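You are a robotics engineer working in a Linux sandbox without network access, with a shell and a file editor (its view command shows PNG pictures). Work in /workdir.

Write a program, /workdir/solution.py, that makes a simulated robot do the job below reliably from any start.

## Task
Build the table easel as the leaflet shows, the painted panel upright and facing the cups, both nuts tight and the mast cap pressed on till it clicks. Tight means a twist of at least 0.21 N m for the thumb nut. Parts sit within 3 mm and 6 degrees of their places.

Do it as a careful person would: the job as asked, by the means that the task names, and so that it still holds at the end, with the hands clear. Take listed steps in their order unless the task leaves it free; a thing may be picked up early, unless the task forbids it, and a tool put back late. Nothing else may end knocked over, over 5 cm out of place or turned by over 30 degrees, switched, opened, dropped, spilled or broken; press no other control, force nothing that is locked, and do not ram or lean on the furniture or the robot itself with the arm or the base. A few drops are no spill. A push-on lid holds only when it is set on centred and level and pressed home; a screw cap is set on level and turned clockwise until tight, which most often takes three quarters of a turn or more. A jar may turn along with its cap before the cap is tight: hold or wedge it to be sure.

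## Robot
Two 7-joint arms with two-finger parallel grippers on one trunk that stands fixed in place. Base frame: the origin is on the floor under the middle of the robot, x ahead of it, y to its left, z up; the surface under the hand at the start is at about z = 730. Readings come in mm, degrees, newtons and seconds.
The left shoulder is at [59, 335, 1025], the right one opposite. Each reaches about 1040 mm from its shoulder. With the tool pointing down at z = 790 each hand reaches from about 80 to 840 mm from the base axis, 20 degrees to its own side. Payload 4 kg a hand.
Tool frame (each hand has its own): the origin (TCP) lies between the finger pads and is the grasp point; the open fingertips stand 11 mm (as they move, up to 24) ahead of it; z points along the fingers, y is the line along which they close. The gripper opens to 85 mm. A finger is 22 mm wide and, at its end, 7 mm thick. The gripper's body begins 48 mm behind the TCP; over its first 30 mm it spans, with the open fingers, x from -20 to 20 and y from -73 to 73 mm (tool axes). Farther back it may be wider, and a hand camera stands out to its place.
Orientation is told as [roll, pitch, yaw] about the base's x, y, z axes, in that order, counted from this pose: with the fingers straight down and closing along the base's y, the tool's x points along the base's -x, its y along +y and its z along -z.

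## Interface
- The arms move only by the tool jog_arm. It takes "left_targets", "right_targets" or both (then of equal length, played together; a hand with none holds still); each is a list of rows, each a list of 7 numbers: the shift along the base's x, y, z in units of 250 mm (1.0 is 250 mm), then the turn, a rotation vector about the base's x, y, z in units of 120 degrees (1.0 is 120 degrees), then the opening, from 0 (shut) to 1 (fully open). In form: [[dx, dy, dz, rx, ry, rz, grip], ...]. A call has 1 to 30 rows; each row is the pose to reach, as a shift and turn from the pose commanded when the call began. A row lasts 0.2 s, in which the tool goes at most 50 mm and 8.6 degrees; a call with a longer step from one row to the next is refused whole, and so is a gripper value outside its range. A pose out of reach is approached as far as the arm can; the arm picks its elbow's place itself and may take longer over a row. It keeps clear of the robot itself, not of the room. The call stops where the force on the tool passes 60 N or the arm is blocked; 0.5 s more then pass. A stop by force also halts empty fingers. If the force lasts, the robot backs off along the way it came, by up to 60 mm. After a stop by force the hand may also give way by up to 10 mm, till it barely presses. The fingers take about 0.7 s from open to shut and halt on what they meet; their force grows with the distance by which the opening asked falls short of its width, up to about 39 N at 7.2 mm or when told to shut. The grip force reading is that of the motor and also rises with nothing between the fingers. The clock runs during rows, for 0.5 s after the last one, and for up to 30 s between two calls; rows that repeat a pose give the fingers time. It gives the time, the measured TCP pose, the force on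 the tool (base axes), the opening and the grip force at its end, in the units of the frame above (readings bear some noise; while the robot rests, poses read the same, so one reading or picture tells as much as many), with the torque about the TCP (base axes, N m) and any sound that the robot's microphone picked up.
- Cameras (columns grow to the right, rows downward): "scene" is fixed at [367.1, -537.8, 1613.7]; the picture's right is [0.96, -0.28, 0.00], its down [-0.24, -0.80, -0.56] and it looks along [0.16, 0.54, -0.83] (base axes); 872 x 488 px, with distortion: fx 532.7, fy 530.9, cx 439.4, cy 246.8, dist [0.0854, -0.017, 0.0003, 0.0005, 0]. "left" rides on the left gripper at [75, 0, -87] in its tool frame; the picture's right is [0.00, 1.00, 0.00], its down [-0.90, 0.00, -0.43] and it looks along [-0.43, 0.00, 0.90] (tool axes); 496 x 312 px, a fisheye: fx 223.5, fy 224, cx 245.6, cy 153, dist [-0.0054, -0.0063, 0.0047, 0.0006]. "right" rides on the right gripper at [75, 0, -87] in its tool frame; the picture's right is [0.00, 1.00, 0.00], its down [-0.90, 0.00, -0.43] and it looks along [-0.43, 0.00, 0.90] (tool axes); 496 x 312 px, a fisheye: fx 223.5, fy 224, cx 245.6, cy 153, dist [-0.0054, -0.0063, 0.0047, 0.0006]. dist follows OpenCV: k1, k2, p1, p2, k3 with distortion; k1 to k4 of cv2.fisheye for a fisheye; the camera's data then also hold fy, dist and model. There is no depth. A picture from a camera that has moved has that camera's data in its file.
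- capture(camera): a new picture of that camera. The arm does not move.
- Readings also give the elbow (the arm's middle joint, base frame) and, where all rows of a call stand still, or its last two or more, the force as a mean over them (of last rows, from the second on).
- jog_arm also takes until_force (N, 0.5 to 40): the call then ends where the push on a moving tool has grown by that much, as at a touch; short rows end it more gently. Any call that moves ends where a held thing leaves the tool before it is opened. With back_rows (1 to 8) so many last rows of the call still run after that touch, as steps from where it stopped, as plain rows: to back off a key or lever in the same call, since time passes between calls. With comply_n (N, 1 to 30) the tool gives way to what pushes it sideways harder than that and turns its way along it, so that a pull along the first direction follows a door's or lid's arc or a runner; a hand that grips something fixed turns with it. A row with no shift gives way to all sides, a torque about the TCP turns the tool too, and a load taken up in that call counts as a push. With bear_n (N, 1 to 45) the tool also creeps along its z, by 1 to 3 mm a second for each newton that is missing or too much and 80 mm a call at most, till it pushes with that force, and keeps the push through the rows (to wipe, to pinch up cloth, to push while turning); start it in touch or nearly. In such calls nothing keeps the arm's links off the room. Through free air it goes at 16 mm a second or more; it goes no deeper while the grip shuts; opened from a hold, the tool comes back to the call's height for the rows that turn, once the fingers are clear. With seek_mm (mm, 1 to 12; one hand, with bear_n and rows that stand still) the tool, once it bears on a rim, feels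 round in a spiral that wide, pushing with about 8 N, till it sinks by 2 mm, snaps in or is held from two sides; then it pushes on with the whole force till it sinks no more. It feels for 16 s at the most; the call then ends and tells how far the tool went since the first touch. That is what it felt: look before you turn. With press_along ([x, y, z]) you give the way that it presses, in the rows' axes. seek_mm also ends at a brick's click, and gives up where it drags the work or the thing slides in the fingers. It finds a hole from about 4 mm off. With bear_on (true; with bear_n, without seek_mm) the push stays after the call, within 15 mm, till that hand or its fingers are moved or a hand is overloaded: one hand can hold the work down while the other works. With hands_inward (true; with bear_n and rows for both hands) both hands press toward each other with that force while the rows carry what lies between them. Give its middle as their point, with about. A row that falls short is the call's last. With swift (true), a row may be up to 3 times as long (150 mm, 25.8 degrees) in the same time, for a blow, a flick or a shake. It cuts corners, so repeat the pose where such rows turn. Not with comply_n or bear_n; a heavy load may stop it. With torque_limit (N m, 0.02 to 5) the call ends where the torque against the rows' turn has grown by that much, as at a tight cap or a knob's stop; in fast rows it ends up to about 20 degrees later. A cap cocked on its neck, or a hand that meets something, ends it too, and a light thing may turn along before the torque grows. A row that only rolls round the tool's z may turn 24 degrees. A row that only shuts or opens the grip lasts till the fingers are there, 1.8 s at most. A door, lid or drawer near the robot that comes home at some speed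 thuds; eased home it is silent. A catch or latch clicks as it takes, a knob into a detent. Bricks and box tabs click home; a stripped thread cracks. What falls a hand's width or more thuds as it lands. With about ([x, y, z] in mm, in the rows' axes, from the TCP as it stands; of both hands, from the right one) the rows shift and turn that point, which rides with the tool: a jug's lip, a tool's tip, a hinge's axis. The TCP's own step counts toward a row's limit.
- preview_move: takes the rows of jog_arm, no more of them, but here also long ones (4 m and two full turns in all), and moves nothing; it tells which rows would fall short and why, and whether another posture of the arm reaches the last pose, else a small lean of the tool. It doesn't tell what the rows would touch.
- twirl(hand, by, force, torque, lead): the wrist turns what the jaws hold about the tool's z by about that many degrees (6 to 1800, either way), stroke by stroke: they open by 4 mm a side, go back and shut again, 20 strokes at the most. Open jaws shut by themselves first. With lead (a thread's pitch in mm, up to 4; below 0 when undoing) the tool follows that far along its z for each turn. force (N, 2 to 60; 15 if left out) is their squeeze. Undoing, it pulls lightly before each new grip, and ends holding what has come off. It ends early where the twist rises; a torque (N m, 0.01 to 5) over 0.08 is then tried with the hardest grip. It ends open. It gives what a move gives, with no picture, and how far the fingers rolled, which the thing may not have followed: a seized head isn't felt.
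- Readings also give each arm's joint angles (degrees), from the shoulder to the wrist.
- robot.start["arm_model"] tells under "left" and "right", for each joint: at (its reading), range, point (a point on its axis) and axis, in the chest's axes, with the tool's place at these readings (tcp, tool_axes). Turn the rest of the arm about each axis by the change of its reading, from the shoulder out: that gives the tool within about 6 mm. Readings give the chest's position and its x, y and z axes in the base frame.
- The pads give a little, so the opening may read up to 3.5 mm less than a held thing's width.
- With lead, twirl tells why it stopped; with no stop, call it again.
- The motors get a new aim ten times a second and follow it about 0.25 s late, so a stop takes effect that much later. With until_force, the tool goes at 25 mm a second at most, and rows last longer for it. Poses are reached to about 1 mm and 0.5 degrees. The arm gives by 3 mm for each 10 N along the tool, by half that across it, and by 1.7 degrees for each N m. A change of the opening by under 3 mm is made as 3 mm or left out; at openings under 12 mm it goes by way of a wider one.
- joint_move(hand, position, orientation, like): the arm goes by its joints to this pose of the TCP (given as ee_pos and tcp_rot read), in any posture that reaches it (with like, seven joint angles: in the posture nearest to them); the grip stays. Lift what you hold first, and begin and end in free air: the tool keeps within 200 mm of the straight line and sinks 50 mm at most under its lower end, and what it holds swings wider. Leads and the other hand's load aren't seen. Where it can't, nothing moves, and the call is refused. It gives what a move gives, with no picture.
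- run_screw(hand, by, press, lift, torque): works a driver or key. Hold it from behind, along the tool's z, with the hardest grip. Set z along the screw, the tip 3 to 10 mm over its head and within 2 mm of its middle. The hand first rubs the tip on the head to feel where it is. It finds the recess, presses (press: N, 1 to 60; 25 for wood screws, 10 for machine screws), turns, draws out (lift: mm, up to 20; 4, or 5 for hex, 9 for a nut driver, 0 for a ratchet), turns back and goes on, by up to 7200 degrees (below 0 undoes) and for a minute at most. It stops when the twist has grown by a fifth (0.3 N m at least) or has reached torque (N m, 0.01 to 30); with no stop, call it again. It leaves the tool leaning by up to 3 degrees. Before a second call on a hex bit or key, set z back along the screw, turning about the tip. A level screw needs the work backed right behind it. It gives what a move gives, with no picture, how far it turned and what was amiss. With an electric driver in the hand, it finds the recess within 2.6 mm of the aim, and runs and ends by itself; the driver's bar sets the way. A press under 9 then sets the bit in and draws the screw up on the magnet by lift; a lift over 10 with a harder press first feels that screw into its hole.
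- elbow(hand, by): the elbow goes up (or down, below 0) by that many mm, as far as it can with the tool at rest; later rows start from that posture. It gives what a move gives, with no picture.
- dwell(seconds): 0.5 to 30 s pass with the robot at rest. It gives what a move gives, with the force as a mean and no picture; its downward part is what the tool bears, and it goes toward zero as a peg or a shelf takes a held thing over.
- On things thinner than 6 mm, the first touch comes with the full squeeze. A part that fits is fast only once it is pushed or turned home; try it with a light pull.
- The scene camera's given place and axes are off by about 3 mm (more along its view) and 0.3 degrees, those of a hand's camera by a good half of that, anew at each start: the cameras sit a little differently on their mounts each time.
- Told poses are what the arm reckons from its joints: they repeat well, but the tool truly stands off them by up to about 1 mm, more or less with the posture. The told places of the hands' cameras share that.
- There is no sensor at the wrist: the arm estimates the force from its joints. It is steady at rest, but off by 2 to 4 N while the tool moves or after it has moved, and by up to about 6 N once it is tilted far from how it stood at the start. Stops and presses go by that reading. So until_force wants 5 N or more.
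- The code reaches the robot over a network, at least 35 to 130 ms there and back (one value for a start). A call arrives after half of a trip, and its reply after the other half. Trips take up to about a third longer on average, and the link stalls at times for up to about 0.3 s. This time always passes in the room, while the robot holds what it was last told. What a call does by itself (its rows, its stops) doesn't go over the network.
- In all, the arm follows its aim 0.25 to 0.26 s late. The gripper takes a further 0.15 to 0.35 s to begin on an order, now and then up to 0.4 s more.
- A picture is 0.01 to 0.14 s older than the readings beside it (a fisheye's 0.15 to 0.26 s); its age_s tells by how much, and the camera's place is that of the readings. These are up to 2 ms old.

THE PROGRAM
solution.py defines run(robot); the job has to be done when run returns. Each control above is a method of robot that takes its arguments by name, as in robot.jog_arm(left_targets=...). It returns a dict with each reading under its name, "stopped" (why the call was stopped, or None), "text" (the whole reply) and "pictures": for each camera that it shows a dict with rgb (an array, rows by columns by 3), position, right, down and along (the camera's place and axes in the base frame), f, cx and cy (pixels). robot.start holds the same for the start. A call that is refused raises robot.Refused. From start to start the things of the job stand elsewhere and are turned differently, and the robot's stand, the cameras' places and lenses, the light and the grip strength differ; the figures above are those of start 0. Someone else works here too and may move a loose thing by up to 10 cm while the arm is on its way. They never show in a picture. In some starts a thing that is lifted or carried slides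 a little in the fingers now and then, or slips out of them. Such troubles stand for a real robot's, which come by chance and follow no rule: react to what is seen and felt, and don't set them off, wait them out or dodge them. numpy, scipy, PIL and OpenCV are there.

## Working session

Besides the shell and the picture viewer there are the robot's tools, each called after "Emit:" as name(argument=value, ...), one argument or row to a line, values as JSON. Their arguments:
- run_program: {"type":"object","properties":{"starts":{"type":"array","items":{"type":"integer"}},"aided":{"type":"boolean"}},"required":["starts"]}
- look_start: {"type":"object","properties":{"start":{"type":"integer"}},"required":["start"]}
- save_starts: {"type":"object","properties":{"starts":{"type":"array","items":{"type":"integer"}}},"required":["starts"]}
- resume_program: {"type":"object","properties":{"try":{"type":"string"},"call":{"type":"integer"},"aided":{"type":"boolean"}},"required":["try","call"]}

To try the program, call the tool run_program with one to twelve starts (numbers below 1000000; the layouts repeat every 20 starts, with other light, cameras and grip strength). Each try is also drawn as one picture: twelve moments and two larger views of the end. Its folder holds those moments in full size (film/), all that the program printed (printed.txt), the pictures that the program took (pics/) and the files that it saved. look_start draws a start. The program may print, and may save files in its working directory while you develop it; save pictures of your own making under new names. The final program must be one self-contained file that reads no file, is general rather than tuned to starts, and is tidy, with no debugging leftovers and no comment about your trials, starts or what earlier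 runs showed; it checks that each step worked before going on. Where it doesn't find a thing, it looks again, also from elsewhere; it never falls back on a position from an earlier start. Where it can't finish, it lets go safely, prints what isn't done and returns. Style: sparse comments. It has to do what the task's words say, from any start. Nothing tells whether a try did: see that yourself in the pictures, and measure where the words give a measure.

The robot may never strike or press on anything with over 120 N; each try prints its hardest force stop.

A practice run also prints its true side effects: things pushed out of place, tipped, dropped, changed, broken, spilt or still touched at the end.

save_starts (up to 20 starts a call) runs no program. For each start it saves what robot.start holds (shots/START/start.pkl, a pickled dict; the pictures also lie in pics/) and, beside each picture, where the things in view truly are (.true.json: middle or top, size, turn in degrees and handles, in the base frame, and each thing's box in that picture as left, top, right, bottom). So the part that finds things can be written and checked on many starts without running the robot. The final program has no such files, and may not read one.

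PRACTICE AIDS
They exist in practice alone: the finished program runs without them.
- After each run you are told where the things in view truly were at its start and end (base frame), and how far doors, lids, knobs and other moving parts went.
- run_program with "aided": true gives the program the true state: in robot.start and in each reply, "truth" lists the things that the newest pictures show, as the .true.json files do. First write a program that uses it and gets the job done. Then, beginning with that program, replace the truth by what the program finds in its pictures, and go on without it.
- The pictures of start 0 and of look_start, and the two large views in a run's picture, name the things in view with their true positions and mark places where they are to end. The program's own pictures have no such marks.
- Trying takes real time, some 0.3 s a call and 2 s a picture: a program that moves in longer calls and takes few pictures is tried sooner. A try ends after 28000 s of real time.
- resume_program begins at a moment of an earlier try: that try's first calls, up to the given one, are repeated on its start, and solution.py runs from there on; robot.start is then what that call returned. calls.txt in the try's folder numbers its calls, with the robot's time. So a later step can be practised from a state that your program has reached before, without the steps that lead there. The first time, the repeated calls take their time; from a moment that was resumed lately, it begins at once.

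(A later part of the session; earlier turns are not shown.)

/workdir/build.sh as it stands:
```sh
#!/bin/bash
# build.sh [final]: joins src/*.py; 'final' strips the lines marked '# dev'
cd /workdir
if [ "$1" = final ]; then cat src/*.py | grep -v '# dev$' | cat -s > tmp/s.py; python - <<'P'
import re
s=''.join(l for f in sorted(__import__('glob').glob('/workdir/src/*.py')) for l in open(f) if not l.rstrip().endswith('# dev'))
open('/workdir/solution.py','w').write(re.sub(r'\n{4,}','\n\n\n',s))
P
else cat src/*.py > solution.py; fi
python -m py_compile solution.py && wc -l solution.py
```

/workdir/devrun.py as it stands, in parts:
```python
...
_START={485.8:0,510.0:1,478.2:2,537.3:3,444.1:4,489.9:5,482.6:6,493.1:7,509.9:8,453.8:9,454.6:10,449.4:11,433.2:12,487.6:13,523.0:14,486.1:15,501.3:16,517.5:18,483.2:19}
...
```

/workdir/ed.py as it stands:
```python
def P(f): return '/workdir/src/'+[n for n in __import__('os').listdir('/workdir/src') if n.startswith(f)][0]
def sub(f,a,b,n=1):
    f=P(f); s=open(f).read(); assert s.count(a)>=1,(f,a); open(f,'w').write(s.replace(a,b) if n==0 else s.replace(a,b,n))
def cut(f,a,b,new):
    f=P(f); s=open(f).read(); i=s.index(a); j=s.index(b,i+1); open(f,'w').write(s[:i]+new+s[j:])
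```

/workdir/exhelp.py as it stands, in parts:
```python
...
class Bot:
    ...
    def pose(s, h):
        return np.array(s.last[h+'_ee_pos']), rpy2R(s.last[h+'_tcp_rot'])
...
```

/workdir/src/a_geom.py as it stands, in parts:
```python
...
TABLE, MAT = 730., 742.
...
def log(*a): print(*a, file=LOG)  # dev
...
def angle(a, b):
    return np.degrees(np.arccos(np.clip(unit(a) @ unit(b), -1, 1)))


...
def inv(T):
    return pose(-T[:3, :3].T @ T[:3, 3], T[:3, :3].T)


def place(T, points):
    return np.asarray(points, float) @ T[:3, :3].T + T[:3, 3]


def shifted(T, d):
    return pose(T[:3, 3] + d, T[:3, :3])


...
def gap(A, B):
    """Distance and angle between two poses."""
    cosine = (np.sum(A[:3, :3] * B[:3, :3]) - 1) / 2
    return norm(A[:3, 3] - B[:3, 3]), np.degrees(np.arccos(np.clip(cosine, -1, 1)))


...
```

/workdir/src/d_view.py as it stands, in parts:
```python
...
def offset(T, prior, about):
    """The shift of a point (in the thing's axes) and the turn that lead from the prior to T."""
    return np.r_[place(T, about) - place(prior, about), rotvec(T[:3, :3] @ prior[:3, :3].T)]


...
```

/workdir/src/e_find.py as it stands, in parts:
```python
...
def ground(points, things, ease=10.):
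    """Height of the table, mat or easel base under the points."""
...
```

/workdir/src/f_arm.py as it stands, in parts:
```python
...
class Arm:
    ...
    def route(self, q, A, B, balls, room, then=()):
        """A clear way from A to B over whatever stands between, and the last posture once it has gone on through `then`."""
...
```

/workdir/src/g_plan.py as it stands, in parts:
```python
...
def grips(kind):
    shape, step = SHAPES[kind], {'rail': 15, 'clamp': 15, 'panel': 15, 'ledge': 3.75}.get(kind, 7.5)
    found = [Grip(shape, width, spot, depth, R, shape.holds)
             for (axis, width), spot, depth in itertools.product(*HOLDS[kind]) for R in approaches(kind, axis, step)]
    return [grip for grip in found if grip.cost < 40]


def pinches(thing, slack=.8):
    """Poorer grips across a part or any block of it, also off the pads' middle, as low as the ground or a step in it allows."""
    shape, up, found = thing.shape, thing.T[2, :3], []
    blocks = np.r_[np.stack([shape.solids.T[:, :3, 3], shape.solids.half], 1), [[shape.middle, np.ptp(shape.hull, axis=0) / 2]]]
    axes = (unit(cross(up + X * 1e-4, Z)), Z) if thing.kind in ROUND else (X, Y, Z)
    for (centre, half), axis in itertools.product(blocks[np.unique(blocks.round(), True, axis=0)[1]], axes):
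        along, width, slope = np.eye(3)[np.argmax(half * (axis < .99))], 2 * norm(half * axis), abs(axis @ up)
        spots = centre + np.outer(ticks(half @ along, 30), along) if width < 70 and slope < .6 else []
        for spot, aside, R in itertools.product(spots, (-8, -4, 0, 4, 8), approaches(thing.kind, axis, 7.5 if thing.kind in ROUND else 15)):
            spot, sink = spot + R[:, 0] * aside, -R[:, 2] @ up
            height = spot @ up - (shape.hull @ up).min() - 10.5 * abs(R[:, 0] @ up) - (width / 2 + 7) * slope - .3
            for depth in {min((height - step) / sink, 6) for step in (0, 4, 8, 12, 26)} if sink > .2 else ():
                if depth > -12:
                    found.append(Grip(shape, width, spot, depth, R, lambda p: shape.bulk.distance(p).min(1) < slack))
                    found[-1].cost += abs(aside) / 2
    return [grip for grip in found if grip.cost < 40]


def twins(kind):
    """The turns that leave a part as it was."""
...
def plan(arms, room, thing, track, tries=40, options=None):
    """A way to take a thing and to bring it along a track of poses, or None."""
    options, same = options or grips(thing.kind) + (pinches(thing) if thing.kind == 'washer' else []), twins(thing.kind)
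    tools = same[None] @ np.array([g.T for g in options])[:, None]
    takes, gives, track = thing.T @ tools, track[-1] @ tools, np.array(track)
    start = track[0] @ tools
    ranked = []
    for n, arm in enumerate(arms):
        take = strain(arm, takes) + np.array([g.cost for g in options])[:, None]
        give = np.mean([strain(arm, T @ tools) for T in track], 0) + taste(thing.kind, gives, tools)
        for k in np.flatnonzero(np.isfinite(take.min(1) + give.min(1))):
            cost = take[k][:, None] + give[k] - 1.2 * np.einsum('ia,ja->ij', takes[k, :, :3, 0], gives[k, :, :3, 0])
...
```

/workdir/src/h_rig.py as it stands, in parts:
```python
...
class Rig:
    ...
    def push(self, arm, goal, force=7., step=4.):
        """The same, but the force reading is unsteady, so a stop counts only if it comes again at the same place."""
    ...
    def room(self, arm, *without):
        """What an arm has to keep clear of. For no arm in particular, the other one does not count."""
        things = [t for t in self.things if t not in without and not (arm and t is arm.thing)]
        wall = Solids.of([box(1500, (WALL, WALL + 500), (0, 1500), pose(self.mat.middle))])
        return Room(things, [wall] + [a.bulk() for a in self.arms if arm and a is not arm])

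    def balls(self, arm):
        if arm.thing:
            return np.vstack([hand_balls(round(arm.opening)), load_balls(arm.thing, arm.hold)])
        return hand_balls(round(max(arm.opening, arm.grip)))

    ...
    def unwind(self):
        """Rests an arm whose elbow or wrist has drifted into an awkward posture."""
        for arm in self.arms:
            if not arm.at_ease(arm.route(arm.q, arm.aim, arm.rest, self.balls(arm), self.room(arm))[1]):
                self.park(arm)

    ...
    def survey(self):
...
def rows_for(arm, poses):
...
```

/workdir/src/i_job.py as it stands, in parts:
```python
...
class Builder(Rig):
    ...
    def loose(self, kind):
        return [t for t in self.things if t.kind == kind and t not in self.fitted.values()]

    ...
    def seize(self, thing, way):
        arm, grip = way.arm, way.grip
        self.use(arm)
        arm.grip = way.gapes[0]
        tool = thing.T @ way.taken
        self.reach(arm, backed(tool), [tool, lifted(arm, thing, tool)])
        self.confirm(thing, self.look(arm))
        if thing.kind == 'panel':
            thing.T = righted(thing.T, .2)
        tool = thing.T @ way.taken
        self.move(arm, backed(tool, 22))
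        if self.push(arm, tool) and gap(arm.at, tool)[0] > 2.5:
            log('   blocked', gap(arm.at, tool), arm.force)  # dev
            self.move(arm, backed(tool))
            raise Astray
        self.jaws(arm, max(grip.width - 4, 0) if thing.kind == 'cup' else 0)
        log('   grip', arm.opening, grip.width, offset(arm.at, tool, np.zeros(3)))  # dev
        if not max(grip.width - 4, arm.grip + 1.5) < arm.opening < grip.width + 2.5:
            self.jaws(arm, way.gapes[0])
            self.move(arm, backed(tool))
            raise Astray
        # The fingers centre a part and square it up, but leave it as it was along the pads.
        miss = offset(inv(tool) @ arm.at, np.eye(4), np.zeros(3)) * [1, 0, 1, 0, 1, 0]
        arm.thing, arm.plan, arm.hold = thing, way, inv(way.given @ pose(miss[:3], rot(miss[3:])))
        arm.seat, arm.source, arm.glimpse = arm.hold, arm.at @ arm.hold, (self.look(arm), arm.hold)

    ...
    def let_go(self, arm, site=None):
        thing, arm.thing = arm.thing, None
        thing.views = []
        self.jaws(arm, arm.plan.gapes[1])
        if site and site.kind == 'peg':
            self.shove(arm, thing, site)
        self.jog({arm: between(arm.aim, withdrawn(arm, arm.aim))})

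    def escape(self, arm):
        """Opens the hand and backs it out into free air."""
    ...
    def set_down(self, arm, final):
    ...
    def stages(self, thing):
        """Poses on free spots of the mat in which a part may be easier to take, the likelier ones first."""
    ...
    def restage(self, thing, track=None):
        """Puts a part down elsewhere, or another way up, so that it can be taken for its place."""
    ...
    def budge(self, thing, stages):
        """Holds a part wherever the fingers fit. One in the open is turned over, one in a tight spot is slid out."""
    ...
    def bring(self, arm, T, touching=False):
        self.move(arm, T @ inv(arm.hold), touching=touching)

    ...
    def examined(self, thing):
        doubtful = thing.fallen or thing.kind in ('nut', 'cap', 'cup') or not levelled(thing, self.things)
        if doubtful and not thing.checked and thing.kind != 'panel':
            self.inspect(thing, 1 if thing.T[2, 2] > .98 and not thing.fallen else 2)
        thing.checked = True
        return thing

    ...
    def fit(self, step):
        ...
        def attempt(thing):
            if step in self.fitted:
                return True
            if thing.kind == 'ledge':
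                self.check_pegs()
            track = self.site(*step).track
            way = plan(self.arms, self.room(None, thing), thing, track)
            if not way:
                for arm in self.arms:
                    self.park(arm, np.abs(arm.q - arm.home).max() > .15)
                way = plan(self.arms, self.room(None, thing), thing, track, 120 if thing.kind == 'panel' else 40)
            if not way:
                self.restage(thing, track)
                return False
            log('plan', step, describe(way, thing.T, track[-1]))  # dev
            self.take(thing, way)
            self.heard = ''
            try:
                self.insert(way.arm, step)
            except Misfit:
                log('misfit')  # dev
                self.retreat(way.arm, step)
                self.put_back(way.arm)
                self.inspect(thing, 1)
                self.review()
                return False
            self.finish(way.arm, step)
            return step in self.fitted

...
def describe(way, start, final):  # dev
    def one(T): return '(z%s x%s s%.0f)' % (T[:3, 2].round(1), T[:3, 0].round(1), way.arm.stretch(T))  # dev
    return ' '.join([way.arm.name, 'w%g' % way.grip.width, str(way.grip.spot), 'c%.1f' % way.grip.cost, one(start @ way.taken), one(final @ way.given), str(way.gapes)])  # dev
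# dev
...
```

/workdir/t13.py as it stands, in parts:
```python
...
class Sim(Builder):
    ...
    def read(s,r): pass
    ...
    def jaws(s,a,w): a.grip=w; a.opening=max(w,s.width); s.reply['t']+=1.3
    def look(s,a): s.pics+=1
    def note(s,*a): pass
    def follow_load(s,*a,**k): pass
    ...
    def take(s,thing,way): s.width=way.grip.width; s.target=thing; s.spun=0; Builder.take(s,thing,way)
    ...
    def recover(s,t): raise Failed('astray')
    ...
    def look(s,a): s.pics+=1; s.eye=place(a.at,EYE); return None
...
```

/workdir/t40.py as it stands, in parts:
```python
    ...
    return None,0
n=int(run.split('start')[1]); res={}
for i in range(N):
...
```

```bash
cd /workdir && python - <<'E'
from ed import *
sub('g',"""    options, same = options or grips(thing.kind) + (pinches(thing) if thing.kind == 'washer' else []), twins(thing.kind)
""","""    options, same = options or grips(thing.kind), twins(thing.kind)
""")
sub('i',"""                way = plan(self.arms, self.room(None, thing), thing, track, 120 if thing.kind == 'panel' else 40)
            if not way:
""","""                way = plan(self.arms, self.room(None, thing), thing, track, 120 if thing.kind == 'panel' else 40)
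            if not way and thing.kind == 'washer':
                way = plan(self.arms, self.room(None, thing), thing, track, options=pinches(thing))
            if not way:
""")
E
for r in 026_start76 026_start74 026_start78 026_start62; do n=${r##*start}; [ -d shots/$n ] || ln -s $((n%20)) shots/$n; done
sed -i "s/^n=int(run.split('start')\[1\]); res/n=int(run.split('start')[1])%20; res/" t40.py
for r in 026_start76 026_start74; do V=1 python t40.py $r 8 1 washer 2>&1 | grep "^plan\|^restage\|^budge\|FAIL\|{" | cut -c1-150 > tmp/$r.txt & done; wait; cat tmp/026_start76.txt tmp/026_start74.txt
```

```text
plan ('washer', -1) left w22 [-3.86  0.    3.04] c22.3 (z[ 0.2 -0.1 -1. ] x[-0.9  0.4 -0.3] s551) (z[ 0.2 -0.1 -1. ] x[-0.8  0.5 -0.3] s673) (35.99999
plan ('washer', 1) left w22 [0. 0. 2.] c18.4 (z[ 0.1  0.1 -1. ] x[-0.9 -0.5 -0.1] s673) (z[ 0.1 -0.  -1. ] x[-1.   0.  -0.1] s657) (30.999999780000003
plan ('washer', 1) left w22 [0. 0. 2.] c18.4 (z[ 0.1 -0.1 -1. ] x[-0.8  0.6 -0.1] s655) (z[ 0.1 -0.  -1. ] x[-1.   0.3 -0.1] s656) (35.99999978, 35.99
plan ('washer', -1) left w22 [-0.44 -3.84  3.04] c19.0 (z[ 0.2 -0.1 -1. ] x[-0.9  0.4 -0.3] s501) (z[ 0.2 -0.1 -1. ] x[-0.9  0.4 -0.3] s673) (35.99999
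plan ('washer', 1) left w22 [0. 0. 2.] c18.4 (z[ 0.1 -0.1 -1. ] x[-0.9  0.5 -0.1] s615) (z[ 0.1 -0.  -1. ] x[-1.   0.2 -0.1] s656) (35.99999998177523,
plan ('washer', -1) right w22 [-0.44 -3.84  3.04] c19.0 (z[ 0.2  0.1 -1. ] x[-0.9 -0.4 -0.3] s471) (z[ 0.2  0.1 -1. ] x[-0.9 -0.4 -0.3] s687) (35.9999
plan ('washer', 1) left w22 [ 8. -0.  2.] c22.6 (z[ 0.  0. -1.] x[-0.2 -1.  -0. ] s637) (z[ 0.  0. -1.] x[-1.  -0.3 -0. ] s690) (35.99999978, 35.99999
plan ('washer', -1) right w22 [-0.44 -3.84  3.04] c19.0 (z[ 0.3 -0.  -1. ] x[-1.   0.1 -0.3] s449) (z[ 0.2  0.1 -1. ] x[-0.9 -0.4 -0.3] s687) (35.9999
026_start76 {'ok': 8}
plan ('washer', -1) right w22 [0. 0. 2.] c18.4 (z[ 0.1  0.  -1. ] x[-0.9 -0.4 -0.1] s545) (z[ 0.1  0.  -1. ] x[-1.  -0.3 -0.1] s669) (35.99999978, 35.
plan ('washer', 1) left w22 [ 3.97 -0.    1.48] c20.0 (z[ 0.1 -0.1 -1. ] x[-0.5  0.9 -0.1] s712) (z[ 0.1 -0.1 -1. ] x[-0.9  0.5 -0.1] s662) (35.999999
plan ('washer', 1) left w22 [-3.86  0.    3.04] c22.3 (z[ 0.2 -0.2 -1. ] x[-0.6  0.8 -0.3] s685) (z[ 0.2 -0.1 -1. ] x[-0.8  0.5 -0.3] s627) (35.999999
plan ('washer', -1) right w22 [0. 0. 2.] c18.4 (z[ 0.1  0.  -1. ] x[-0.9 -0.3 -0.1] s461) (z[ 0.1  0.  -1. ] x[-0.9 -0.3 -0.1] s668) (35.9999999949157
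plan ('washer', 1) left w22 [ 0.3  -3.85  3.04] c19.0 (z[ 0.2 -0.2 -1. ] x[-0.7  0.6 -0.3] s647) (z[ 0.2 -0.1 -1. ] x[-0.9  0.4 -0.3] s626) (30.999999
plan ('washer', -1) right w22 [0. 0. 2.] c18.4 (z[ 0.1  0.  -1. ] x[-0.9 -0.3 -0.1] s477) (z[ 0.1  0.  -1. ] x[-0.9 -0.3 -0.1] s668) (35.9999999949157
plan ('washer', 1) left w22 [0. 0. 2.] c18.4 (z[ 0.1 -0.1 -1. ] x[-0.8  0.6 -0.1] s655) (z[ 0.1 -0.  -1. ] x[-1.   0.3 -0.1] s665) (35.99999978, 35.99
plan ('washer', -1) right w22 [ 0.26 -3.96  2.52] c18.3 (z[ 0.1  0.  -1. ] x[-1.  -0.1 -0.1] s457) (z[ 0.1  0.  -1. ] x[-0.9 -0.3 -0.1] s672) (35.9999
026_start74 {'ok': 8}
```

```bash
cd /workdir && python - <<'E'
from ed import *
sub('g',"found[-1].cost += abs(aside) / 2","found[-1].cost += abs(aside) / 2 + 70 * abs(R[:, 0] @ up) * (thing.kind == 'washer')")
sub('i',"""        if self.push(arm, tool) and gap(arm.at, tool)[0] > 2.5:
""","""        # A washer that lies flat offers so little edge that the fingertips have to brush the ground.
        sink = 1.2 * (thing.kind == 'washer' and thing.T[2, 3] < ground(thing.middle, self.things, .1) + 2)
        sink *= getattr(self, 'sinking', 1)  # dev
        if self.push(arm, shifted(tool, -Z * sink)) and gap(arm.at, tool)[0] > 2.5:
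""")
sub('i',"""        self.jaws(arm, max(grip.width - 4, 0) if thing.kind == 'cup' else 0)
""","""        before = offset(arm.at, tool, np.zeros(3))[:3]  # dev
        self.jaws(arm, max(grip.width - 4, 0) if thing.kind == 'cup' else 0)
""")
sub('i',"log('   grip', arm.opening, grip.width, offset(arm.at, tool, np.zeros(3)))","log('   grip', arm.opening, round(grip.width, 1), offset(arm.at, tool, np.zeros(3)), before)")
sub('i',"str(way.gapes)])","str(np.round(way.gapes))])")
E
cat > chaos.py <<'E'
# dev only: lets parts fall on purpose while they are carried, to practise the recovery
import random as _rd
_rng=_rd.Random(CHAOS_SEED)
_take0,_travel0=Builder.take,Builder.travel
_count={}
def _drop(s,arm,path):
    rows=rows_for(arm,path); w=arm.opening
    for r in rows[-3:]: r[6]=min(w+12,85)/85
    log('CHAOS',arm.thing.kind,len(path),(path[-1]@arm.hold)[:3,3].round())
    s.read(s.robot.jog_arm(**{arm.name+'_targets':rows})); arm.aim=arm.at
    th,arm.thing=arm.thing,None; s.jaws(arm,arm.grip); arm.thing=th
    raise Astray
def _take(s,thing,way):
    s.doomed=None; _take0(s,thing,way)
    if _count.get(id(thing),0)<2 and _rng.random()<CHAOS.get(thing.kind,CHAOS['*'])/(1+2*_count.get(id(thing),0)):
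        _count[id(thing)]=_count.get(id(thing),0)+1; s.doomed=thing
def _travel(s,arm,goal,then=()):
    if arm.thing and arm.thing is getattr(s,'doomed',None):
        path,q=arm.route(arm.q,arm.aim,goal,s.balls(arm),s.room(arm),then)
        if path:
            s.doomed=None; k=_rng.randint(2,13); _drop(s,arm,(list(path)+[path[-1]]*3)[:max(k,3)])
    return _travel0(s,arm,goal,then)
Builder.take,Builder.travel=_take,_travel
E
cat > exp_washer.py <<'E'
# dev only: flat washer grips, then a slide out of a tight spot
def _build(s):
    s.survey()
    for t in s.things: t.views=s.views
    w=s.loose('washer')[0]
    def stage():
        for final in s.stages(w):
            way=plan(s.arms,s.room(None,w),w,[shifted(final,Z*35),shifted(final,Z*5)],12)
            if way: s.take(w,way); s.set_down(way.arm,shifted(final,Z*5)); break
        w.fallen=True; s.recover(w)
    stage()
    for rep in range(3):
        for lean,sinking in ((0,0),(0,1),(7.5,1),(15,1),(7.5,2),(15,2)):
            s.sinking=sinking; s.unwind()
            o=[g for g in pinches(w) if abs(angle(w.T[:3,:3]@g.T[:3,2],-Z)-lean)<2]
            way=plan(s.arms,s.room(None,w),w,[shifted(w.T,Z*35),shifted(w.T,Z*3)],12,o)
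            if not way: log('EXP none',lean,sinking); continue
            T=w.T
            try:
                s.take(w,way); v=s.look(way.arm); s.follow_load(way.arm,v); s.note('EXP ok %g %g'%(lean,sinking),[v],[w],way.grip.spot,way.arm.opening)
                s.bring(way.arm,shifted(T,Z*3)); w.T=T; s.let_go(way.arm); w.T=T
            except Astray:
                log('EXP fail',lean,sinking,way.grip.spot)
                if way.arm.thing: s.escape(way.arm)
                s.recover(w)
    s.sinking=1
    for kind,spot in (('washer',(-56,-134,0)),('nut',(-50,137,0)),('cap',(-123,20,0))):
        t=w if kind=='washer' else s.examined(s.loose(kind)[0])
        s.unwind(); s.restage(t) if t.T[2,2]<.95 else None
        final=pose(place(s.base.T,spot)*[1,1,0]+Z*(MAT+3-t.shape.hull[:,2].min()))
        way=plan(s.arms,s.room(None,t),t,[shifted(final,Z*35),final],12,pinches(t))
        if not way: log('EXP cannot place',kind); continue
        try:
            s.take(t,way); s.set_down(way.arm,final); t.fallen=True; s.recover(t); s.examined(t)
            keep=G['plan']; G['plan']=lambda *a,**k:None
            try: s.budge(t,[])
            finally: G['plan']=keep
        except (Astray,Failed) as e:
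            log('EXP budge fail',kind,repr(e))
            for a in s.arms:
                if a.thing: s.escape(a)
        s.recover(t); log('EXP budged',kind,place(inv(s.base.T),t.middle))
Builder.build=_build
E
cat > trial.py <<'E'
G=globals(); G['G']=G; exec(open('/workdir/devrun.py').read(), G)
n=_START.get(round(robot.start['left_ee_pos'][0],1))
log('start',n)
if n in (1,14,4): exec(open('/workdir/exp_washer.py').read(), G)
else:
    G['CHAOS_SEED']=(n or 17)+100; G['CHAOS']={'*':.4,'panel':.0 if n not in (0,5) else 1,'ledge':.6,'rail':.6,'clamp':.6,'mast':.6,'cap':.6}
    exec(open('/workdir/chaos.py').read(), G)
E
./build.sh; head -3 runs/026_start7[46]/log.txt; python t13.py 15 8
```

```text
2654 solution.py
==> runs/026_start74/log.txt <==
start None
mat 0.73 [640.   5. 736.]
   STOP out of reach ['right hand out of reach, approached as far as the arm can: row 1 (row 1: joint 6, 7 at its end (1 is at the shoulder); short by 24.0 mm and 3.0 degrees)']

==> runs/026_start76/log.txt <==
start None
mat 0.68 [640. 105. 736.]
base 0.85 [675.86 104.88 754.97]
15 [0. 0.] t812 p112 u5 cpu16 x611 F0.47 Sr[0.8-0.21-0.56] Sl[0.80.22-0.56] F0.95 N1
8 [-50. -50.] t832 p116 u6 cpu17 R:cup x561 F0.47 Sr[0.8-0.21-0.56] Sl[0.80.22-0.56] F0.95 N1
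```

Emit:
run_program(
  starts=[1,14,4,0,5,3,8,9,10,12,13,18],
  aided=true,
)

```text
start 1: the program ran to its end; ended at 555 s after 424 calls; force stops 0; side effects: none; picture: runs/027_start1/film.png
truly, at the start (base frame, mm): easel upright middle [552.0, 240.0, 752.0], turned -90.0 degrees; thick washer middle [415.0, -135.0, 752.0], turned -90.0 degrees; white water cup middle [559.0, -340.0, 759.0], turned 136.0 degrees; easel upright middle [552.0, 296.0, 752.0], turned -90.0 degrees; thick washer middle [415.0, -185.0, 752.0], turned -90.0 degrees; white water cup middle [651.0, -141.0, 759.0], turned 17.0 degrees; dark peg middle [503.0, -125.0, 750.0], turned -90.0 degrees; dark peg middle [503.0, -177.0, 750.0], turned -90.0 degrees; dark peg middle [487.0, -229.0, 750.0], turned -90.0 degrees; grooved ledge middle [425.0, 55.0, 757.0], turned -90.0 degrees; easel cross rail middle [540.0, 360.0, 753.0], turned 0.0 degrees; short mast middle [462.0, 427.0, 749.0], turned -90.0 degrees; painted panel middle [648.0, -245.0, 817.0], turned -90.0 degrees; panel clamp middle [612.0, 495.0, 746.0], turned 111.0 degrees; thumb nut middle [454.0, -384.0, 742.0], turned -116.0 degrees; thumb nut middle [505.0, -270.0, 749.0], turned -13.0 degrees
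truly, at the end (base frame, mm): easel upright middle [552.0, 240.0, 752.0], turned -90.0 degrees; thick washer middle [585.0, -132.0, 744.0], turned -67.0 degrees; white water cup middle [559.0, -340.0, 759.0], turned 136.0 degrees; easel upright middle [552.0, 296.0, 752.0], turned -90.0 degrees; thick washer middle [415.0, -185.0, 752.0], turned -90.0 degrees; white water cup middle [651.0, -141.0, 759.0], turned 17.0 degrees; dark peg middle [503.0, -126.0, 750.0], turned -87.0 degrees; dark peg middle [503.0, -178.0, 750.0], turned -87.0 degrees; dark peg middle [487.0, -230.0, 750.0], turned -93.0 degrees; grooved ledge middle [425.0, 55.0, 757.0], turned -90.0 degrees; easel cross rail middle [540.0, 360.0, 753.0], turned 0.0 degrees; short mast middle [462.0, 427.0, 749.0], turned -90.0 degrees; painted panel middle [647.0, -245.0, 817.0], turned -90.0 degrees; panel clamp middle [612.0, 496.0, 746.0], turned 110.0 degrees; thumb nut middle [454.0, -384.0, 742.0], turned -113.0 degrees; thumb nut middle [690.0, 266.0, 749.0], turned 32.0 degrees

start 14: the program ran to its end; ended at 549 s after 429 calls; force stops 0; side effects: none; picture: runs/027_start14/film.png
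truly, at the start (base frame, mm): easel upright middle [652.0, 190.0, 752.0], turned -90.0 degrees; thick washer middle [515.0, -185.0, 752.0], turned -90.0 degrees; white water cup middle [608.0, -441.0, 753.0], turned 86.0 degrees; easel upright middle [652.0, 246.0, 752.0], turned -90.0 degrees; thick washer middle [515.0, -235.0, 752.0], turned -90.0 degrees; white water cup middle [842.0, -274.0, 747.0], turned 164.0 degrees; dark peg middle [603.0, -175.0, 750.0], turned -90.0 degrees; dark peg middle [603.0, -227.0, 750.0], turned -90.0 degrees; dark peg middle [587.0, -279.0, 750.0], turned -90.0 degrees; grooved ledge middle [485.0, 17.0, 757.0], turned -92.0 degrees; easel cross rail middle [544.0, 339.0, 753.0], turned 179.0 degrees; short mast middle [562.0, 377.0, 749.0], turned -90.0 degrees; painted panel middle [748.0, -295.0, 817.0], turned -90.0 degrees; panel clamp middle [762.0, 448.0, 743.0], turned -11.0 degrees; thumb nut middle [690.0, -270.0, 749.0], turned 146.0 degrees; thumb nut middle [466.0, -432.0, 740.0], turned 106.0 degrees
truly, at the end (base frame, mm): easel upright middle [652.0, 190.0, 752.0], turned -90.0 degrees; thick washer middle [685.0, -181.0, 744.0], turned -68.0 degrees; white water cup middle [608.0, -441.0, 753.0], turned 86.0 degrees; easel upright middle [652.0, 246.0, 752.0], turned -90.0 degrees; thick washer middle [515.0, -235.0, 752.0], turned -90.0 degrees; white water cup middle [842.0, -274.0, 747.0], turned 164.0 degrees; dark peg middle [603.0, -176.0, 750.0], turned -88.0 degrees; dark peg middle [603.0, -228.0, 750.0], turned -88.0 degrees; dark peg middle [587.0, -280.0, 750.0], turned -92.0 degrees; grooved ledge middle [485.0, 17.0, 757.0], turned -92.0 degrees; easel cross rail middle [544.0, 339.0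, 753.0], turned 179.0 degrees; short mast middle [562.0, 377.0, 749.0], turned -90.0 degrees; painted panel middle [747.0, -295.0, 817.0], turned -90.0 degrees; panel clamp middle [762.0, 448.0, 743.0], turned -11.0 degrees; thumb nut middle [561.0, 141.0, 749.0], turned -171.0 degrees; thumb nut middle [466.0, -432.0, 740.0], turned 106.0 degrees

start 4: the program ran to its end; ended at 595 s after 437 calls; force stops 0; side effects: none; picture: runs/027_start4/film.png
truly, at the start (base frame, mm): easel upright middle [452.0, 140.0, 752.0], turned -90.0 degrees; thick washer middle [315.0, -235.0, 752.0], turned -90.0 degrees; white water cup middle [364.0, -457.0, 759.0], turned 58.0 degrees; easel upright middle [452.0, 196.0, 752.0], turned -90.0 degrees; thick washer middle [315.0, -285.0, 752.0], turned -90.0 degrees; white water cup middle [551.0, -243.0, 759.0], turned -47.0 degrees; dark peg middle [403.0, -225.0, 750.0], turned -90.0 degrees; dark peg middle [403.0, -277.0, 750.0], turned -90.0 degrees; dark peg middle [387.0, -329.0, 750.0], turned -90.0 degrees; grooved ledge middle [277.0, -17.0, 757.0], turned -83.0 degrees; easel cross rail middle [395.0, 260.0, 753.0], turned -172.0 degrees; short mast middle [362.0, 327.0, 749.0], turned -90.0 degrees; painted panel middle [548.0, -345.0, 817.0], turned -90.0 degrees; panel clamp middle [527.0, 368.0, 749.0], turned 51.0 degrees; thumb nut middle [483.0, -208.0, 749.0], turned 128.0 degrees; thumb nut middle [462.0, -418.0, 749.0], turned 12.0 degrees
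truly, at the end (base frame, mm): easel upright middle [452.0, 140.0, 752.0], turned -90.0 degrees; thick washer middle [354.0, -179.0, 744.0], turned -58.0 degrees; white water cup middle [364.0, -457.0, 759.0], turned 58.0 degrees; easel upright middle [452.0, 196.0, 752.0], turned -90.0 degrees; thick washer middle [315.0, -285.0, 752.0], turned -90.0 degrees; white water cup middle [551.0, -243.0, 759.0], turned -47.0 degrees; dark peg middle [403.0, -226.0, 750.0], turned -88.0 degrees; dark peg middle [403.0, -278.0, 750.0], turned -88.0 degrees; dark peg middle [387.0, -330.0, 750.0], turned -92.0 degrees; grooved ledge middle [277.0, -17.0, 757.0], turned -83.0 degrees; easel cross rail middle [395.0, 260.0, 753.0], turned -172.0 degrees; short mast middle [362.0, 327.0, 749.0], turned -90.0 degrees; painted panel middle [547.0, -345.0, 817.0], turned -90.0 degrees; panel clamp middle [527.0, 368.0, 749.0], turned 51.0 degrees; thumb nut middle [483.0, -208.0, 749.0], turned 128.0 degrees; thumb nut middle [361.0, 92.0, 749.0], turned -38.0 degrees

start 0: the program ran to its end; ended at 1355 s after 792 calls; force stops 0; side effects: none; picture: runs/027_start0/film.png
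truly, at the start (base frame, mm): easel upright middle [602.0, 240.0, 752.0], turned -90.0 degrees; thick washer middle [465.0, -135.0, 752.0], turned -90.0 degrees; white water cup middle [576.0, -297.0, 759.0], turned 78.0 degrees; easel upright middle [602.0, 296.0, 752.0], turned -90.0 degrees; thick washer middle [465.0, -185.0, 752.0], turned -90.0 degrees; white water cup middle [789.0, -235.0, 747.0], turned -93.0 degrees; dark peg middle [553.0, -125.0, 750.0], turned -90.0 degrees; dark peg middle [553.0, -177.0, 750.0], turned -90.0 degrees; dark peg middle [537.0, -229.0, 750.0], turned -90.0 degrees; grooved ledge middle [474.0, 84.0, 757.0], turned -78.0 degrees; easel cross rail middle [590.0, 360.0, 753.0], turned 0.0 degrees; short mast middle [512.0, 427.0, 749.0], turned -90.0 degrees; painted panel middle [699.0, -245.0, 817.0], turned -90.0 degrees; panel clamp middle [618.0, 427.0, 753.0], turned -90.0 degrees; thumb nut middle [415.0, -255.0, 740.0], turned -131.0 degrees; thumb nut middle [510.0, -333.0, 749.0], turned 132.0 degrees
truly, at the end (base frame, mm): easel upright middle [660.0, -35.0, 850.0], turned -92.0 degrees; thick washer middle [660.0, -35.0, 938.0], turned 84.0 degrees; white water cup middle [576.0, -297.0, 759.0], turned 77.0 degrees; easel upright middle [660.0, 145.0, 850.0], turned -93.0 degrees; thick washer middle [660.0, 145.0, 938.0], turned -97.0 degrees; white water cup middle [789.0, -235.0, 747.0], turned -93.0 degrees; dark peg middle [664.0, 55.0, 926.0], turned -90.0 degrees; grooved ledge middle [653.0, 55.0, 818.0], turned -90.0 degrees; easel cross rail middle [659.0, 54.0, 925.0], turned -90.0 degrees; short mast middle [659.0, 55.0, 958.0], turned -90.0 degrees; painted panel middle [592.0, -362.0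, 757.0], turned -81.0 degrees; panel clamp middle [618.0, 427.0, 753.0], turned -90.0 degrees; thumb nut middle [660.0, -35.0, 947.0], turned 105.0 degrees; thumb nut middle [660.0, 145.0, 947.0], turned 134.0 degrees; mast cap middle [720.0, 446.0, 753.0], turned -9.0 degrees
Not done: the panel was lost; still to fit: panel, clamp, cap, cup

start 5: the program ran to its end; ended at 1367 s after 746 calls; force stops 0; side effects: none; picture: runs/027_start5/film.png
truly, at the start (base frame, mm): easel upright middle [502.0, 240.0, 752.0], turned -90.0 degrees; thick washer middle [365.0, -135.0, 752.0], turned -90.0 degrees; white water cup middle [490.0, -325.0, 759.0], turned -26.0 degrees; easel upright middle [502.0, 296.0, 752.0], turned -90.0 degrees; thick washer middle [365.0, -185.0, 752.0], turned -90.0 degrees; white water cup middle [547.0, -257.0, 759.0], turned 149.0 degrees; dark peg middle [453.0, -125.0, 750.0], turned -90.0 degrees; dark peg middle [453.0, -177.0, 750.0], turned -90.0 degrees; dark peg middle [437.0, -229.0, 750.0], turned -90.0 degrees; grooved ledge middle [375.0, 55.0, 757.0], turned -90.0 degrees; easel cross rail middle [623.0, 451.0, 753.0], turned -47.0 degrees; short mast middle [412.0, 427.0, 749.0], turned -90.0 degrees; painted panel middle [598.0, -245.0, 817.0], turned -90.0 degrees; panel clamp middle [472.0, 484.0, 749.0], turned -79.0 degrees; thumb nut middle [314.0, -119.0, 740.0], turned 74.0 degrees; thumb nut middle [413.0, -353.0, 749.0], turned 153.0 degrees
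truly, at the end (base frame, mm): easel upright middle [560.0, -35.0, 850.0], turned -92.0 degrees; white water cup middle [490.0, -325.0, 759.0], turned -26.0 degrees; easel upright middle [560.0, 145.0, 850.0], turned -92.0 degrees; thick washer middle [559.0, 145.0, 938.0], turned -98.0 degrees; white water cup middle [547.0, -257.0, 759.0], turned 149.0 degrees; dark peg middle [565.0, 55.0, 927.0], turned -90.0 degrees; grooved ledge middle [553.0, 55.0, 818.0], turned -90.0 degrees; easel cross rail middle [560.0, 55.0, 925.0], turned -90.0 degrees; short mast middle [559.0, 55.0, 958.0], turned -90.0 degrees; painted panel middle [608.0, -433.0, 797.0], turned 90.0 degrees; panel clamp middle [472.0, 484.0, 749.0], turned -79.0 degrees; thumb nut middle [560.0, -35.0, 947.0], turned 128.0 degrees; thumb nut middle [560.0, 145.0, 947.0], turned 150.0 degrees; mast cap middle [350.0, 346.0, 753.0], turned 83.0 degrees
Not done: the panel was lost; still to fit: panel, clamp, cap, cup

start 3: the program ran to its end; ended at 1516 s after 839 calls; force stops 0; side effects: none; picture: runs/027_start3/film.png
truly, at the start (base frame, mm): easel upright middle [502.0, 340.0, 752.0], turned -90.0 degrees; thick washer middle [365.0, -35.0, 752.0], turned -90.0 degrees; white water cup middle [471.0, -177.0, 759.0], turned 151.0 degrees; easel upright middle [502.0, 396.0, 752.0], turned -90.0 degrees; thick washer middle [365.0, -85.0, 752.0], turned -90.0 degrees; white water cup middle [545.0, -133.0, 759.0], turned 110.0 degrees; dark peg middle [453.0, -25.0, 750.0], turned -90.0 degrees; dark peg middle [453.0, -77.0, 750.0], turned -90.0 degrees; dark peg middle [437.0, -129.0, 750.0], turned -90.0 degrees; grooved ledge middle [375.0, 155.0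, 757.0], turned -90.0 degrees; easel cross rail middle [490.0, 460.0, 753.0], turned 0.0 degrees; short mast middle [412.0, 527.0, 749.0], turned -90.0 degrees; painted panel middle [598.0, -145.0, 817.0], turned -90.0 degrees; panel clamp middle [556.0, 603.0, 743.0], turned 11.0 degrees; thumb nut middle [506.0, -236.0, 749.0], turned 113.0 degrees; thumb nut middle [326.0, -106.0, 749.0], turned 88.0 degrees
truly, at the end (base frame, mm): easel upright middle [559.0, 66.0, 850.0], turned -92.0 degrees; thick washer middle [559.0, 65.0, 938.0], turned -108.0 degrees; white water cup middle [480.0, 192.0, 777.0], turned 167.0 degrees; easel upright middle [560.0, 245.0, 850.0], turned -93.0 degrees; thick washer middle [559.0, 245.0, 938.0], turned -22.0 degrees; white water cup middle [480.0, 119.0, 777.0], turned 124.0 degrees; dark peg middle [565.0, 155.0, 927.0], turned -91.0 degrees; grooved ledge middle [552.0, 155.0, 818.0], turned -90.0 degrees; easel cross rail middle [559.0, 155.0, 925.0], turned -90.0 degrees; short mast middle [560.0, 155.0, 958.0], turned -90.0 degrees; painted panel middle [536.0, 155.0, 888.0], turned -90.0 degrees; panel clamp middle [548.0, 154.0, 964.0], turned -90.0 degrees; thumb nut middle [559.0, 66.0, 947.0], turned 107.0 degrees; thumb nut middle [560.0, 245.0, 947.0], turned 16.0 degrees; mast cap middle [561.0, 155.0, 1003.0], turned -131.0 degrees

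start 8: the program ran to its end; ended at 549 s after 321 calls; force stops 0; side effects: none; picture: runs/027_start8/film.png
truly, at the start (base frame, mm): easel upright middle [502.0, 190.0, 752.0], turned -90.0 degrees; thick washer middle [365.0, -185.0, 752.0], turned -90.0 degrees; white water cup middle [529.0, -286.0, 759.0], turned -130.0 degrees; easel upright middle [502.0, 246.0, 752.0], turned -90.0 degrees; thick washer middle [365.0, -235.0, 752.0], turned -90.0 degrees; white water cup middle [641.0, 8.0, 759.0], turned -177.0 degrees; dark peg middle [453.0, -175.0, 750.0], turned -90.0 degrees; dark peg middle [453.0, -227.0, 750.0], turned -90.0 degrees; dark peg middle [437.0, -279.0, 750.0], turned -90.0 degrees; grooved ledge middle [361.0, -45.0, 757.0], turned 95.0 degrees; easel cross rail middle [429.0, 324.0, 753.0], turned -6.0 degrees; short mast middle [412.0, 377.0, 749.0], turned -90.0 degrees; painted panel middle [598.0, -295.0, 817.0], turned -90.0 degrees; panel clamp middle [507.0, 442.0, 747.0], turned 61.0 degrees; thumb nut middle [480.0, -349.0, 749.0], turned 179.0 degrees; thumb nut middle [489.0, -416.0, 749.0], turned 137.0 degrees
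truly, at the end (base frame, mm): easel upright middle [560.0, -85.0, 850.0], turned -90.0 degrees; thick washer middle [365.0, -185.0, 752.0], turned -90.0 degrees; white water cup middle [529.0, -286.0, 759.0], turned -130.0 degrees; easel upright middle [560.0, 95.0, 850.0], turned -90.0 degrees; thick washer middle [365.0, -235.0, 752.0], turned -90.0 degrees; white water cup middle [355.0, 139.0, 759.0], turned -6.0 degrees; dark peg middle [558.0, 95.0, 799.0], turned 89.0 degrees; dark peg middle [558.0, -84.0, 799.0], turned -90.0 degrees; dark peg middle [437.0, -279.0, 750.0], turned -91.0 degrees; grooved ledge middle [409.0, -25.0, 775.0], turned 161.0 degrees; easel cross rail middle [429.0, 324.0, 753.0], turned -6.0 degrees; short mast middle [412.0, 377.0, 749.0], turned -90.0 degrees; painted panel middle [597.0, -295.0, 817.0], turned -90.0 degrees; panel clamp middle [507.0, 442.0, 747.0], turned 61.0 degrees; thumb nut middle [480.0, -349.0, 749.0], turned 179.0 degrees; thumb nut middle [489.0, -416.0, 749.0], turned 137.0 degrees
Not done: the ledge was lost; still to fit: ledge, rail, washer, nut, mast, peg, panel, clamp, cap, cup

start 9: the program ran to its end; ended at 1472 s after 857 calls; force stops 0; side effects: none; picture: runs/027_start9/film.png
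truly, at the start (base frame, mm): easel upright middle [602.0, 340.0, 752.0], turned -90.0 degrees; thick washer middle [465.0, -35.0, 752.0], turned -90.0 degrees; white water cup middle [619.0, -315.0, 749.0], turned -5.0 degrees; easel upright middle [602.0, 396.0, 752.0], turned -90.0 degrees; thick washer middle [465.0, -85.0, 752.0], turned -90.0 degrees; white water cup middle [780.0, 41.0, 752.0], turned -86.0 degrees; dark peg middle [553.0, -25.0, 750.0], turned -90.0 degrees; dark peg middle [553.0, -77.0, 750.0], turned -90.0 degrees; dark peg middle [537.0, -129.0, 750.0], turned -90.0 degrees; grooved ledge middle [475.0, 155.0, 757.0], turned -90.0 degrees; easel cross rail middle [590.0, 460.0, 753.0], turned 0.0 degrees; short mast middle [512.0, 527.0, 749.0], turned -90.0 degrees; painted panel middle [698.0, -145.0, 817.0], turned -90.0 degrees; panel clamp middle [602.0, 583.0, 747.0], turned -24.0 degrees; thumb nut middle [541.0, -269.0, 749.0], turned 71.0 degrees; thumb nut middle [506.0, -189.0, 749.0], turned -64.0 degrees
truly, at the end (base frame, mm): easel upright middle [661.0, 65.0, 850.0], turned -92.0 degrees; white water cup middle [581.0, 190.0, 777.0], turned 103.0 degrees; easel upright middle [661.0, 245.0, 850.0], turned -92.0 degrees; thick washer middle [660.0, 245.0, 938.0], turned -78.0 degrees; white water cup middle [581.0, 118.0, 777.0], turned -112.0 degrees; grooved ledge middle [654.0, 155.0, 818.0], turned -90.0 degrees; easel cross rail middle [661.0, 155.0, 925.0], turned -89.0 degrees; short mast middle [662.0, 154.0, 958.0], turned -89.0 degrees; painted panel middle [638.0, 155.0, 888.0], turned -90.0 degrees; panel clamp middle [650.0, 154.0, 964.0], turned -89.0 degrees; thumb nut middle [661.0, 245.0, 947.0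], turned 113.0 degrees; thumb nut middle [661.0, 65.0, 947.0], turned -50.0 degrees; mast cap middle [663.0, 154.0, 1004.0], turned 14.0 degrees

start 10: the program ran to its end; ended at 733 s after 423 calls; force stops 0; side effects: none; picture: runs/027_start10/film.png
truly, at the start (base frame, mm): easel upright middle [452.0, 340.0, 752.0], turned -90.0 degrees; thick washer middle [315.0, -35.0, 752.0], turned -90.0 degrees; white water cup middle [479.0, -314.0, 749.0], turned -2.0 degrees; easel upright middle [452.0, 396.0, 752.0], turned -90.0 degrees; thick washer middle [315.0, -85.0, 752.0], turned -90.0 degrees; white water cup middle [625.0, -173.0, 752.0], turned 134.0 degrees; dark peg middle [403.0, -25.0, 750.0], turned -90.0 degrees; dark peg middle [403.0, -77.0, 750.0], turned -90.0 degrees; dark peg middle [387.0, -129.0, 750.0], turned -90.0 degrees; grooved ledge middle [294.0, 279.0, 757.0], turned -88.0 degrees; easel cross rail middle [440.0, 460.0, 753.0], turned 0.0 degrees; short mast middle [362.0, 527.0, 749.0], turned -90.0 degrees; painted panel middle [549.0, -145.0, 817.0], turned -90.0 degrees; panel clamp middle [449.0, 601.0, 744.0], turned -85.0 degrees; thumb nut middle [392.0, -273.0, 749.0], turned 102.0 degrees; thumb nut middle [462.0, -199.0, 749.0], turned -74.0 degrees
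truly, at the end (base frame, mm): easel upright middle [511.0, 65.0, 850.0], turned -90.0 degrees; thick washer middle [539.0, 44.0, 770.0], turned -62.0 degrees; white water cup middle [479.0, -314.0, 749.0], turned -2.0 degrees; easel upright middle [510.0, 245.0, 850.0], turned -90.0 degrees; thick washer middle [315.0, -85.0, 752.0], turned -90.0 degrees; white water cup middle [625.0, -173.0, 752.0], turned 134.0 degrees; dark peg middle [508.0, 65.0, 799.0], turned -90.0 degrees; dark peg middle [506.0, 245.0, 799.0], turned -90.0 degrees; dark peg middle [387.0, -130.0, 750.0], turned -93.0 degrees; grooved ledge middle [504.0, 154.0, 818.0], turned -90.0 degrees; easel cross rail middle [511.0, 155.0, 925.0], turned -90.0 degrees; short mast middle [362.0, 527.0, 749.0], turned -90.0 degrees; painted panel middle [547.0, -145.0, 817.0], turned -90.0 degrees; panel clamp middle [449.0, 601.0, 744.0], turned -86.0 degrees; thumb nut middle [392.0, -273.0, 749.0], turned 102.0 degrees; thumb nut middle [462.0, -199.0, 749.0], turned -74.0 degrees
Not done: the washer was lost; still to fit: washer, nut, mast, peg, panel, clamp, cap, cup

start 12: the program ran to its end; ended at 426 s after 280 calls; force stops 0; side effects: none; picture: runs/027_start12/film.png
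truly, at the start (base frame, mm): easel upright middle [502.0, 240.0, 752.0], turned -90.0 degrees; thick washer middle [365.0, -135.0, 752.0], turned -90.0 degrees; white water cup middle [480.0, -338.0, 759.0], turned 59.0 degrees; easel upright middle [502.0, 296.0, 752.0], turned -90.0 degrees; thick washer middle [365.0, -185.0, 752.0], turned -90.0 degrees; white water cup middle [654.0, -212.0, 759.0], turned -149.0 degrees; dark peg middle [453.0, -125.0, 750.0], turned -90.0 degrees; dark peg middle [453.0, -177.0, 750.0], turned -90.0 degrees; dark peg middle [437.0, -229.0, 750.0], turned -90.0 degrees; grooved ledge middle [325.0, 79.0, 757.0], turned 80.0 degrees; easel cross rail middle [490.0, 360.0, 753.0], turned 0.0 degrees; short mast middle [412.0, 427.0, 749.0], turned -90.0 degrees; painted panel middle [599.0, -245.0, 817.0], turned -90.0 degrees; panel clamp middle [518.0, 427.0, 753.0], turned -90.0 degrees; thumb nut middle [418.0, -52.0, 749.0], turned -5.0 degrees; thumb nut middle [501.0, -234.0, 749.0], turned 148.0 degrees
truly, at the end (base frame, mm): easel upright middle [561.0, -35.0, 850.0], turned -91.0 degrees; thick washer middle [542.0, -52.0, 825.0], turned 92.0 degrees; white water cup middle [480.0, -338.0, 759.0], turned 59.0 degrees; easel upright middle [563.0, 145.0, 850.0], turned -91.0 degrees; thick washer middle [365.0, -185.0, 752.0], turned -90.0 degrees; white water cup middle [654.0, -212.0, 759.0], turned -149.0 degrees; dark peg middle [437.0, -229.0, 750.0], turned -92.0 degrees; grooved ledge middle [555.0, 55.0, 818.0], turned -91.0 degrees; easel cross rail middle [562.0, 55.0, 925.0], turned -91.0 degrees; short mast middle [412.0, 427.0, 749.0], turned -90.0 degrees; painted panel middle [597.0, -245.0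, 817.0], turned -90.0 degrees; panel clamp middle [518.0, 427.0, 753.0], turned -90.0 degrees; thumb nut middle [418.0, -52.0, 749.0], turned -5.0 degrees; thumb nut middle [501.0, -234.0, 749.0], turned 148.0 degrees; mast cap middle [599.0, 510.0, 741.0], turned -177.0 degrees
Not done: the washer was lost; still to fit: washer, nut, mast, peg, panel, clamp, cap, cup

start 13: the program ran to its end; ended at 140 s after 81 calls; force stops 0; side effects: none; picture: runs/027_start13/film.png
truly, at the start (base frame, mm): easel upright middle [602.0, 290.0, 752.0], turned -90.0 degrees; thick washer middle [465.0, -85.0, 752.0], turned -90.0 degrees; white water cup middle [570.0, -321.0, 759.0], turned 31.0 degrees; easel upright middle [602.0, 346.0, 752.0], turned -90.0 degrees; thick washer middle [465.0, -135.0, 752.0], turned -90.0 degrees; white water cup middle [688.0, -85.0, 759.0], turned 178.0 degrees; dark peg middle [553.0, -75.0, 750.0], turned -90.0 degrees; dark peg middle [553.0, -127.0, 750.0], turned -90.0 degrees; dark peg middle [537.0, -179.0, 750.0], turned -90.0 degrees; grooved ledge middle [480.0, 139.0, 757.0], turned 97.0 degrees; easel cross rail middle [658.0, 432.0, 753.0], turned 4.0 degrees; short mast middle [512.0, 477.0, 749.0], turned -90.0 degrees; painted panel middle [698.0, -195.0, 817.0], turned -90.0 degrees; panel clamp middle [706.0, 536.0, 744.0], turned 176.0 degrees; thumb nut middle [507.0, -311.0, 749.0], turned 72.0 degrees; thumb nut middle [428.0, -267.0, 749.0], turned 116.0 degrees
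truly, at the end (base frame, mm): easel upright middle [751.0, 31.0, 763.0], turned 0.0 degrees; thick washer middle [465.0, -85.0, 752.0], turned -90.0 degrees; white water cup middle [570.0, -321.0, 759.0], turned 31.0 degrees; easel upright middle [602.0, 346.0, 752.0], turned -90.0 degrees; thick washer middle [465.0, -135.0, 752.0], turned -90.0 degrees; white water cup middle [688.0, -85.0, 759.0], turned 178.0 degrees; dark peg middle [553.0, -75.0, 750.0], turned -90.0 degrees; dark peg middle [553.0, -127.0, 750.0], turned -90.0 degrees; dark peg middle [537.0, -179.0, 750.0], turned -90.0 degrees; grooved ledge middle [480.0, 139.0, 757.0], turned 97.0 degrees; easel cross rail middle [658.0, 432.0, 753.0], turned 4.0 degrees; short mast middle [512.0, 477.0, 749.0], turned -90.0 degrees; painted panel middle [698.0, -195.0, 817.0], turned -90.0 degrees; panel clamp middle [706.0, 536.0, 744.0], turned 176.0 degrees; thumb nut middle [507.0, -311.0, 749.0], turned 72.0 degrees; thumb nut middle [428.0, -267.0, 749.0], turned 116.0 degrees
Not done: the upright was lost; still to fit: upright, peg, ledge, rail, washer, nut, mast, panel, clamp, cap, cup

start 18: the program ran to its end; ended at 1805 s after 953 calls; force stops 0; side effects: none; picture: runs/027_start18/film.png
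truly, at the start (base frame, mm): easel upright middle [552.0, 290.0, 752.0], turned -90.0 degrees; thick washer middle [415.0, -85.0, 752.0], turned -90.0 degrees; white water cup middle [392.0, -306.0, 759.0], turned 121.0 degrees; easel upright middle [552.0, 346.0, 752.0], turned -90.0 degrees; thick washer middle [415.0, -135.0, 752.0], turned -90.0 degrees; white water cup middle [726.0, -149.0, 747.0], turned 36.0 degrees; dark peg middle [503.0, -75.0, 750.0], turned -90.0 degrees; dark peg middle [503.0, -127.0, 750.0], turned -90.0 degrees; dark peg middle [487.0, -179.0, 750.0], turned -90.0 degrees; grooved ledge middle [425.0, 105.0, 757.0], turned -90.0 degrees; easel cross rail middle [565.0, 407.0, 753.0], turned 9.0 degrees; short mast middle [462.0, 477.0, 749.0], turned -90.0 degrees; painted panel middle [648.0, -195.0, 817.0], turned -90.0 degrees; panel clamp middle [404.0, 375.0, 749.0], turned 76.0 degrees; thumb nut middle [366.0, -117.0, 742.0], turned -17.0 degrees; thumb nut middle [568.0, -221.0, 749.0], turned 94.0 degrees
truly, at the end (base frame, mm): easel upright middle [610.0, 15.0, 850.0], turned -92.0 degrees; thick washer middle [609.0, 15.0, 938.0], turned 106.0 degrees; white water cup middle [530.0, 141.0, 777.0], turned 135.0 degrees; easel upright middle [610.0, 195.0, 850.0], turned -92.0 degrees; white water cup middle [530.0, 69.0, 777.0], turned 57.0 degrees; dark peg middle [616.0, 105.0, 927.0], turned -91.0 degrees; grooved ledge middle [603.0, 105.0, 818.0], turned -90.0 degrees; easel cross rail middle [610.0, 104.0, 925.0], turned -90.0 degrees; short mast middle [611.0, 104.0, 958.0], turned -90.0 degrees; painted panel middle [587.0, 106.0, 888.0], turned -90.0 degrees; panel clamp middle [599.0, 105.0, 964.0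], turned -90.0 degrees; thumb nut middle [610.0, 15.0, 947.0], turned 49.0 degrees; thumb nut middle [610.0, 195.0, 947.0], turned 16.0 degrees; mast cap middle [612.0, 104.0, 1003.0], turned 180.0 degrees
```

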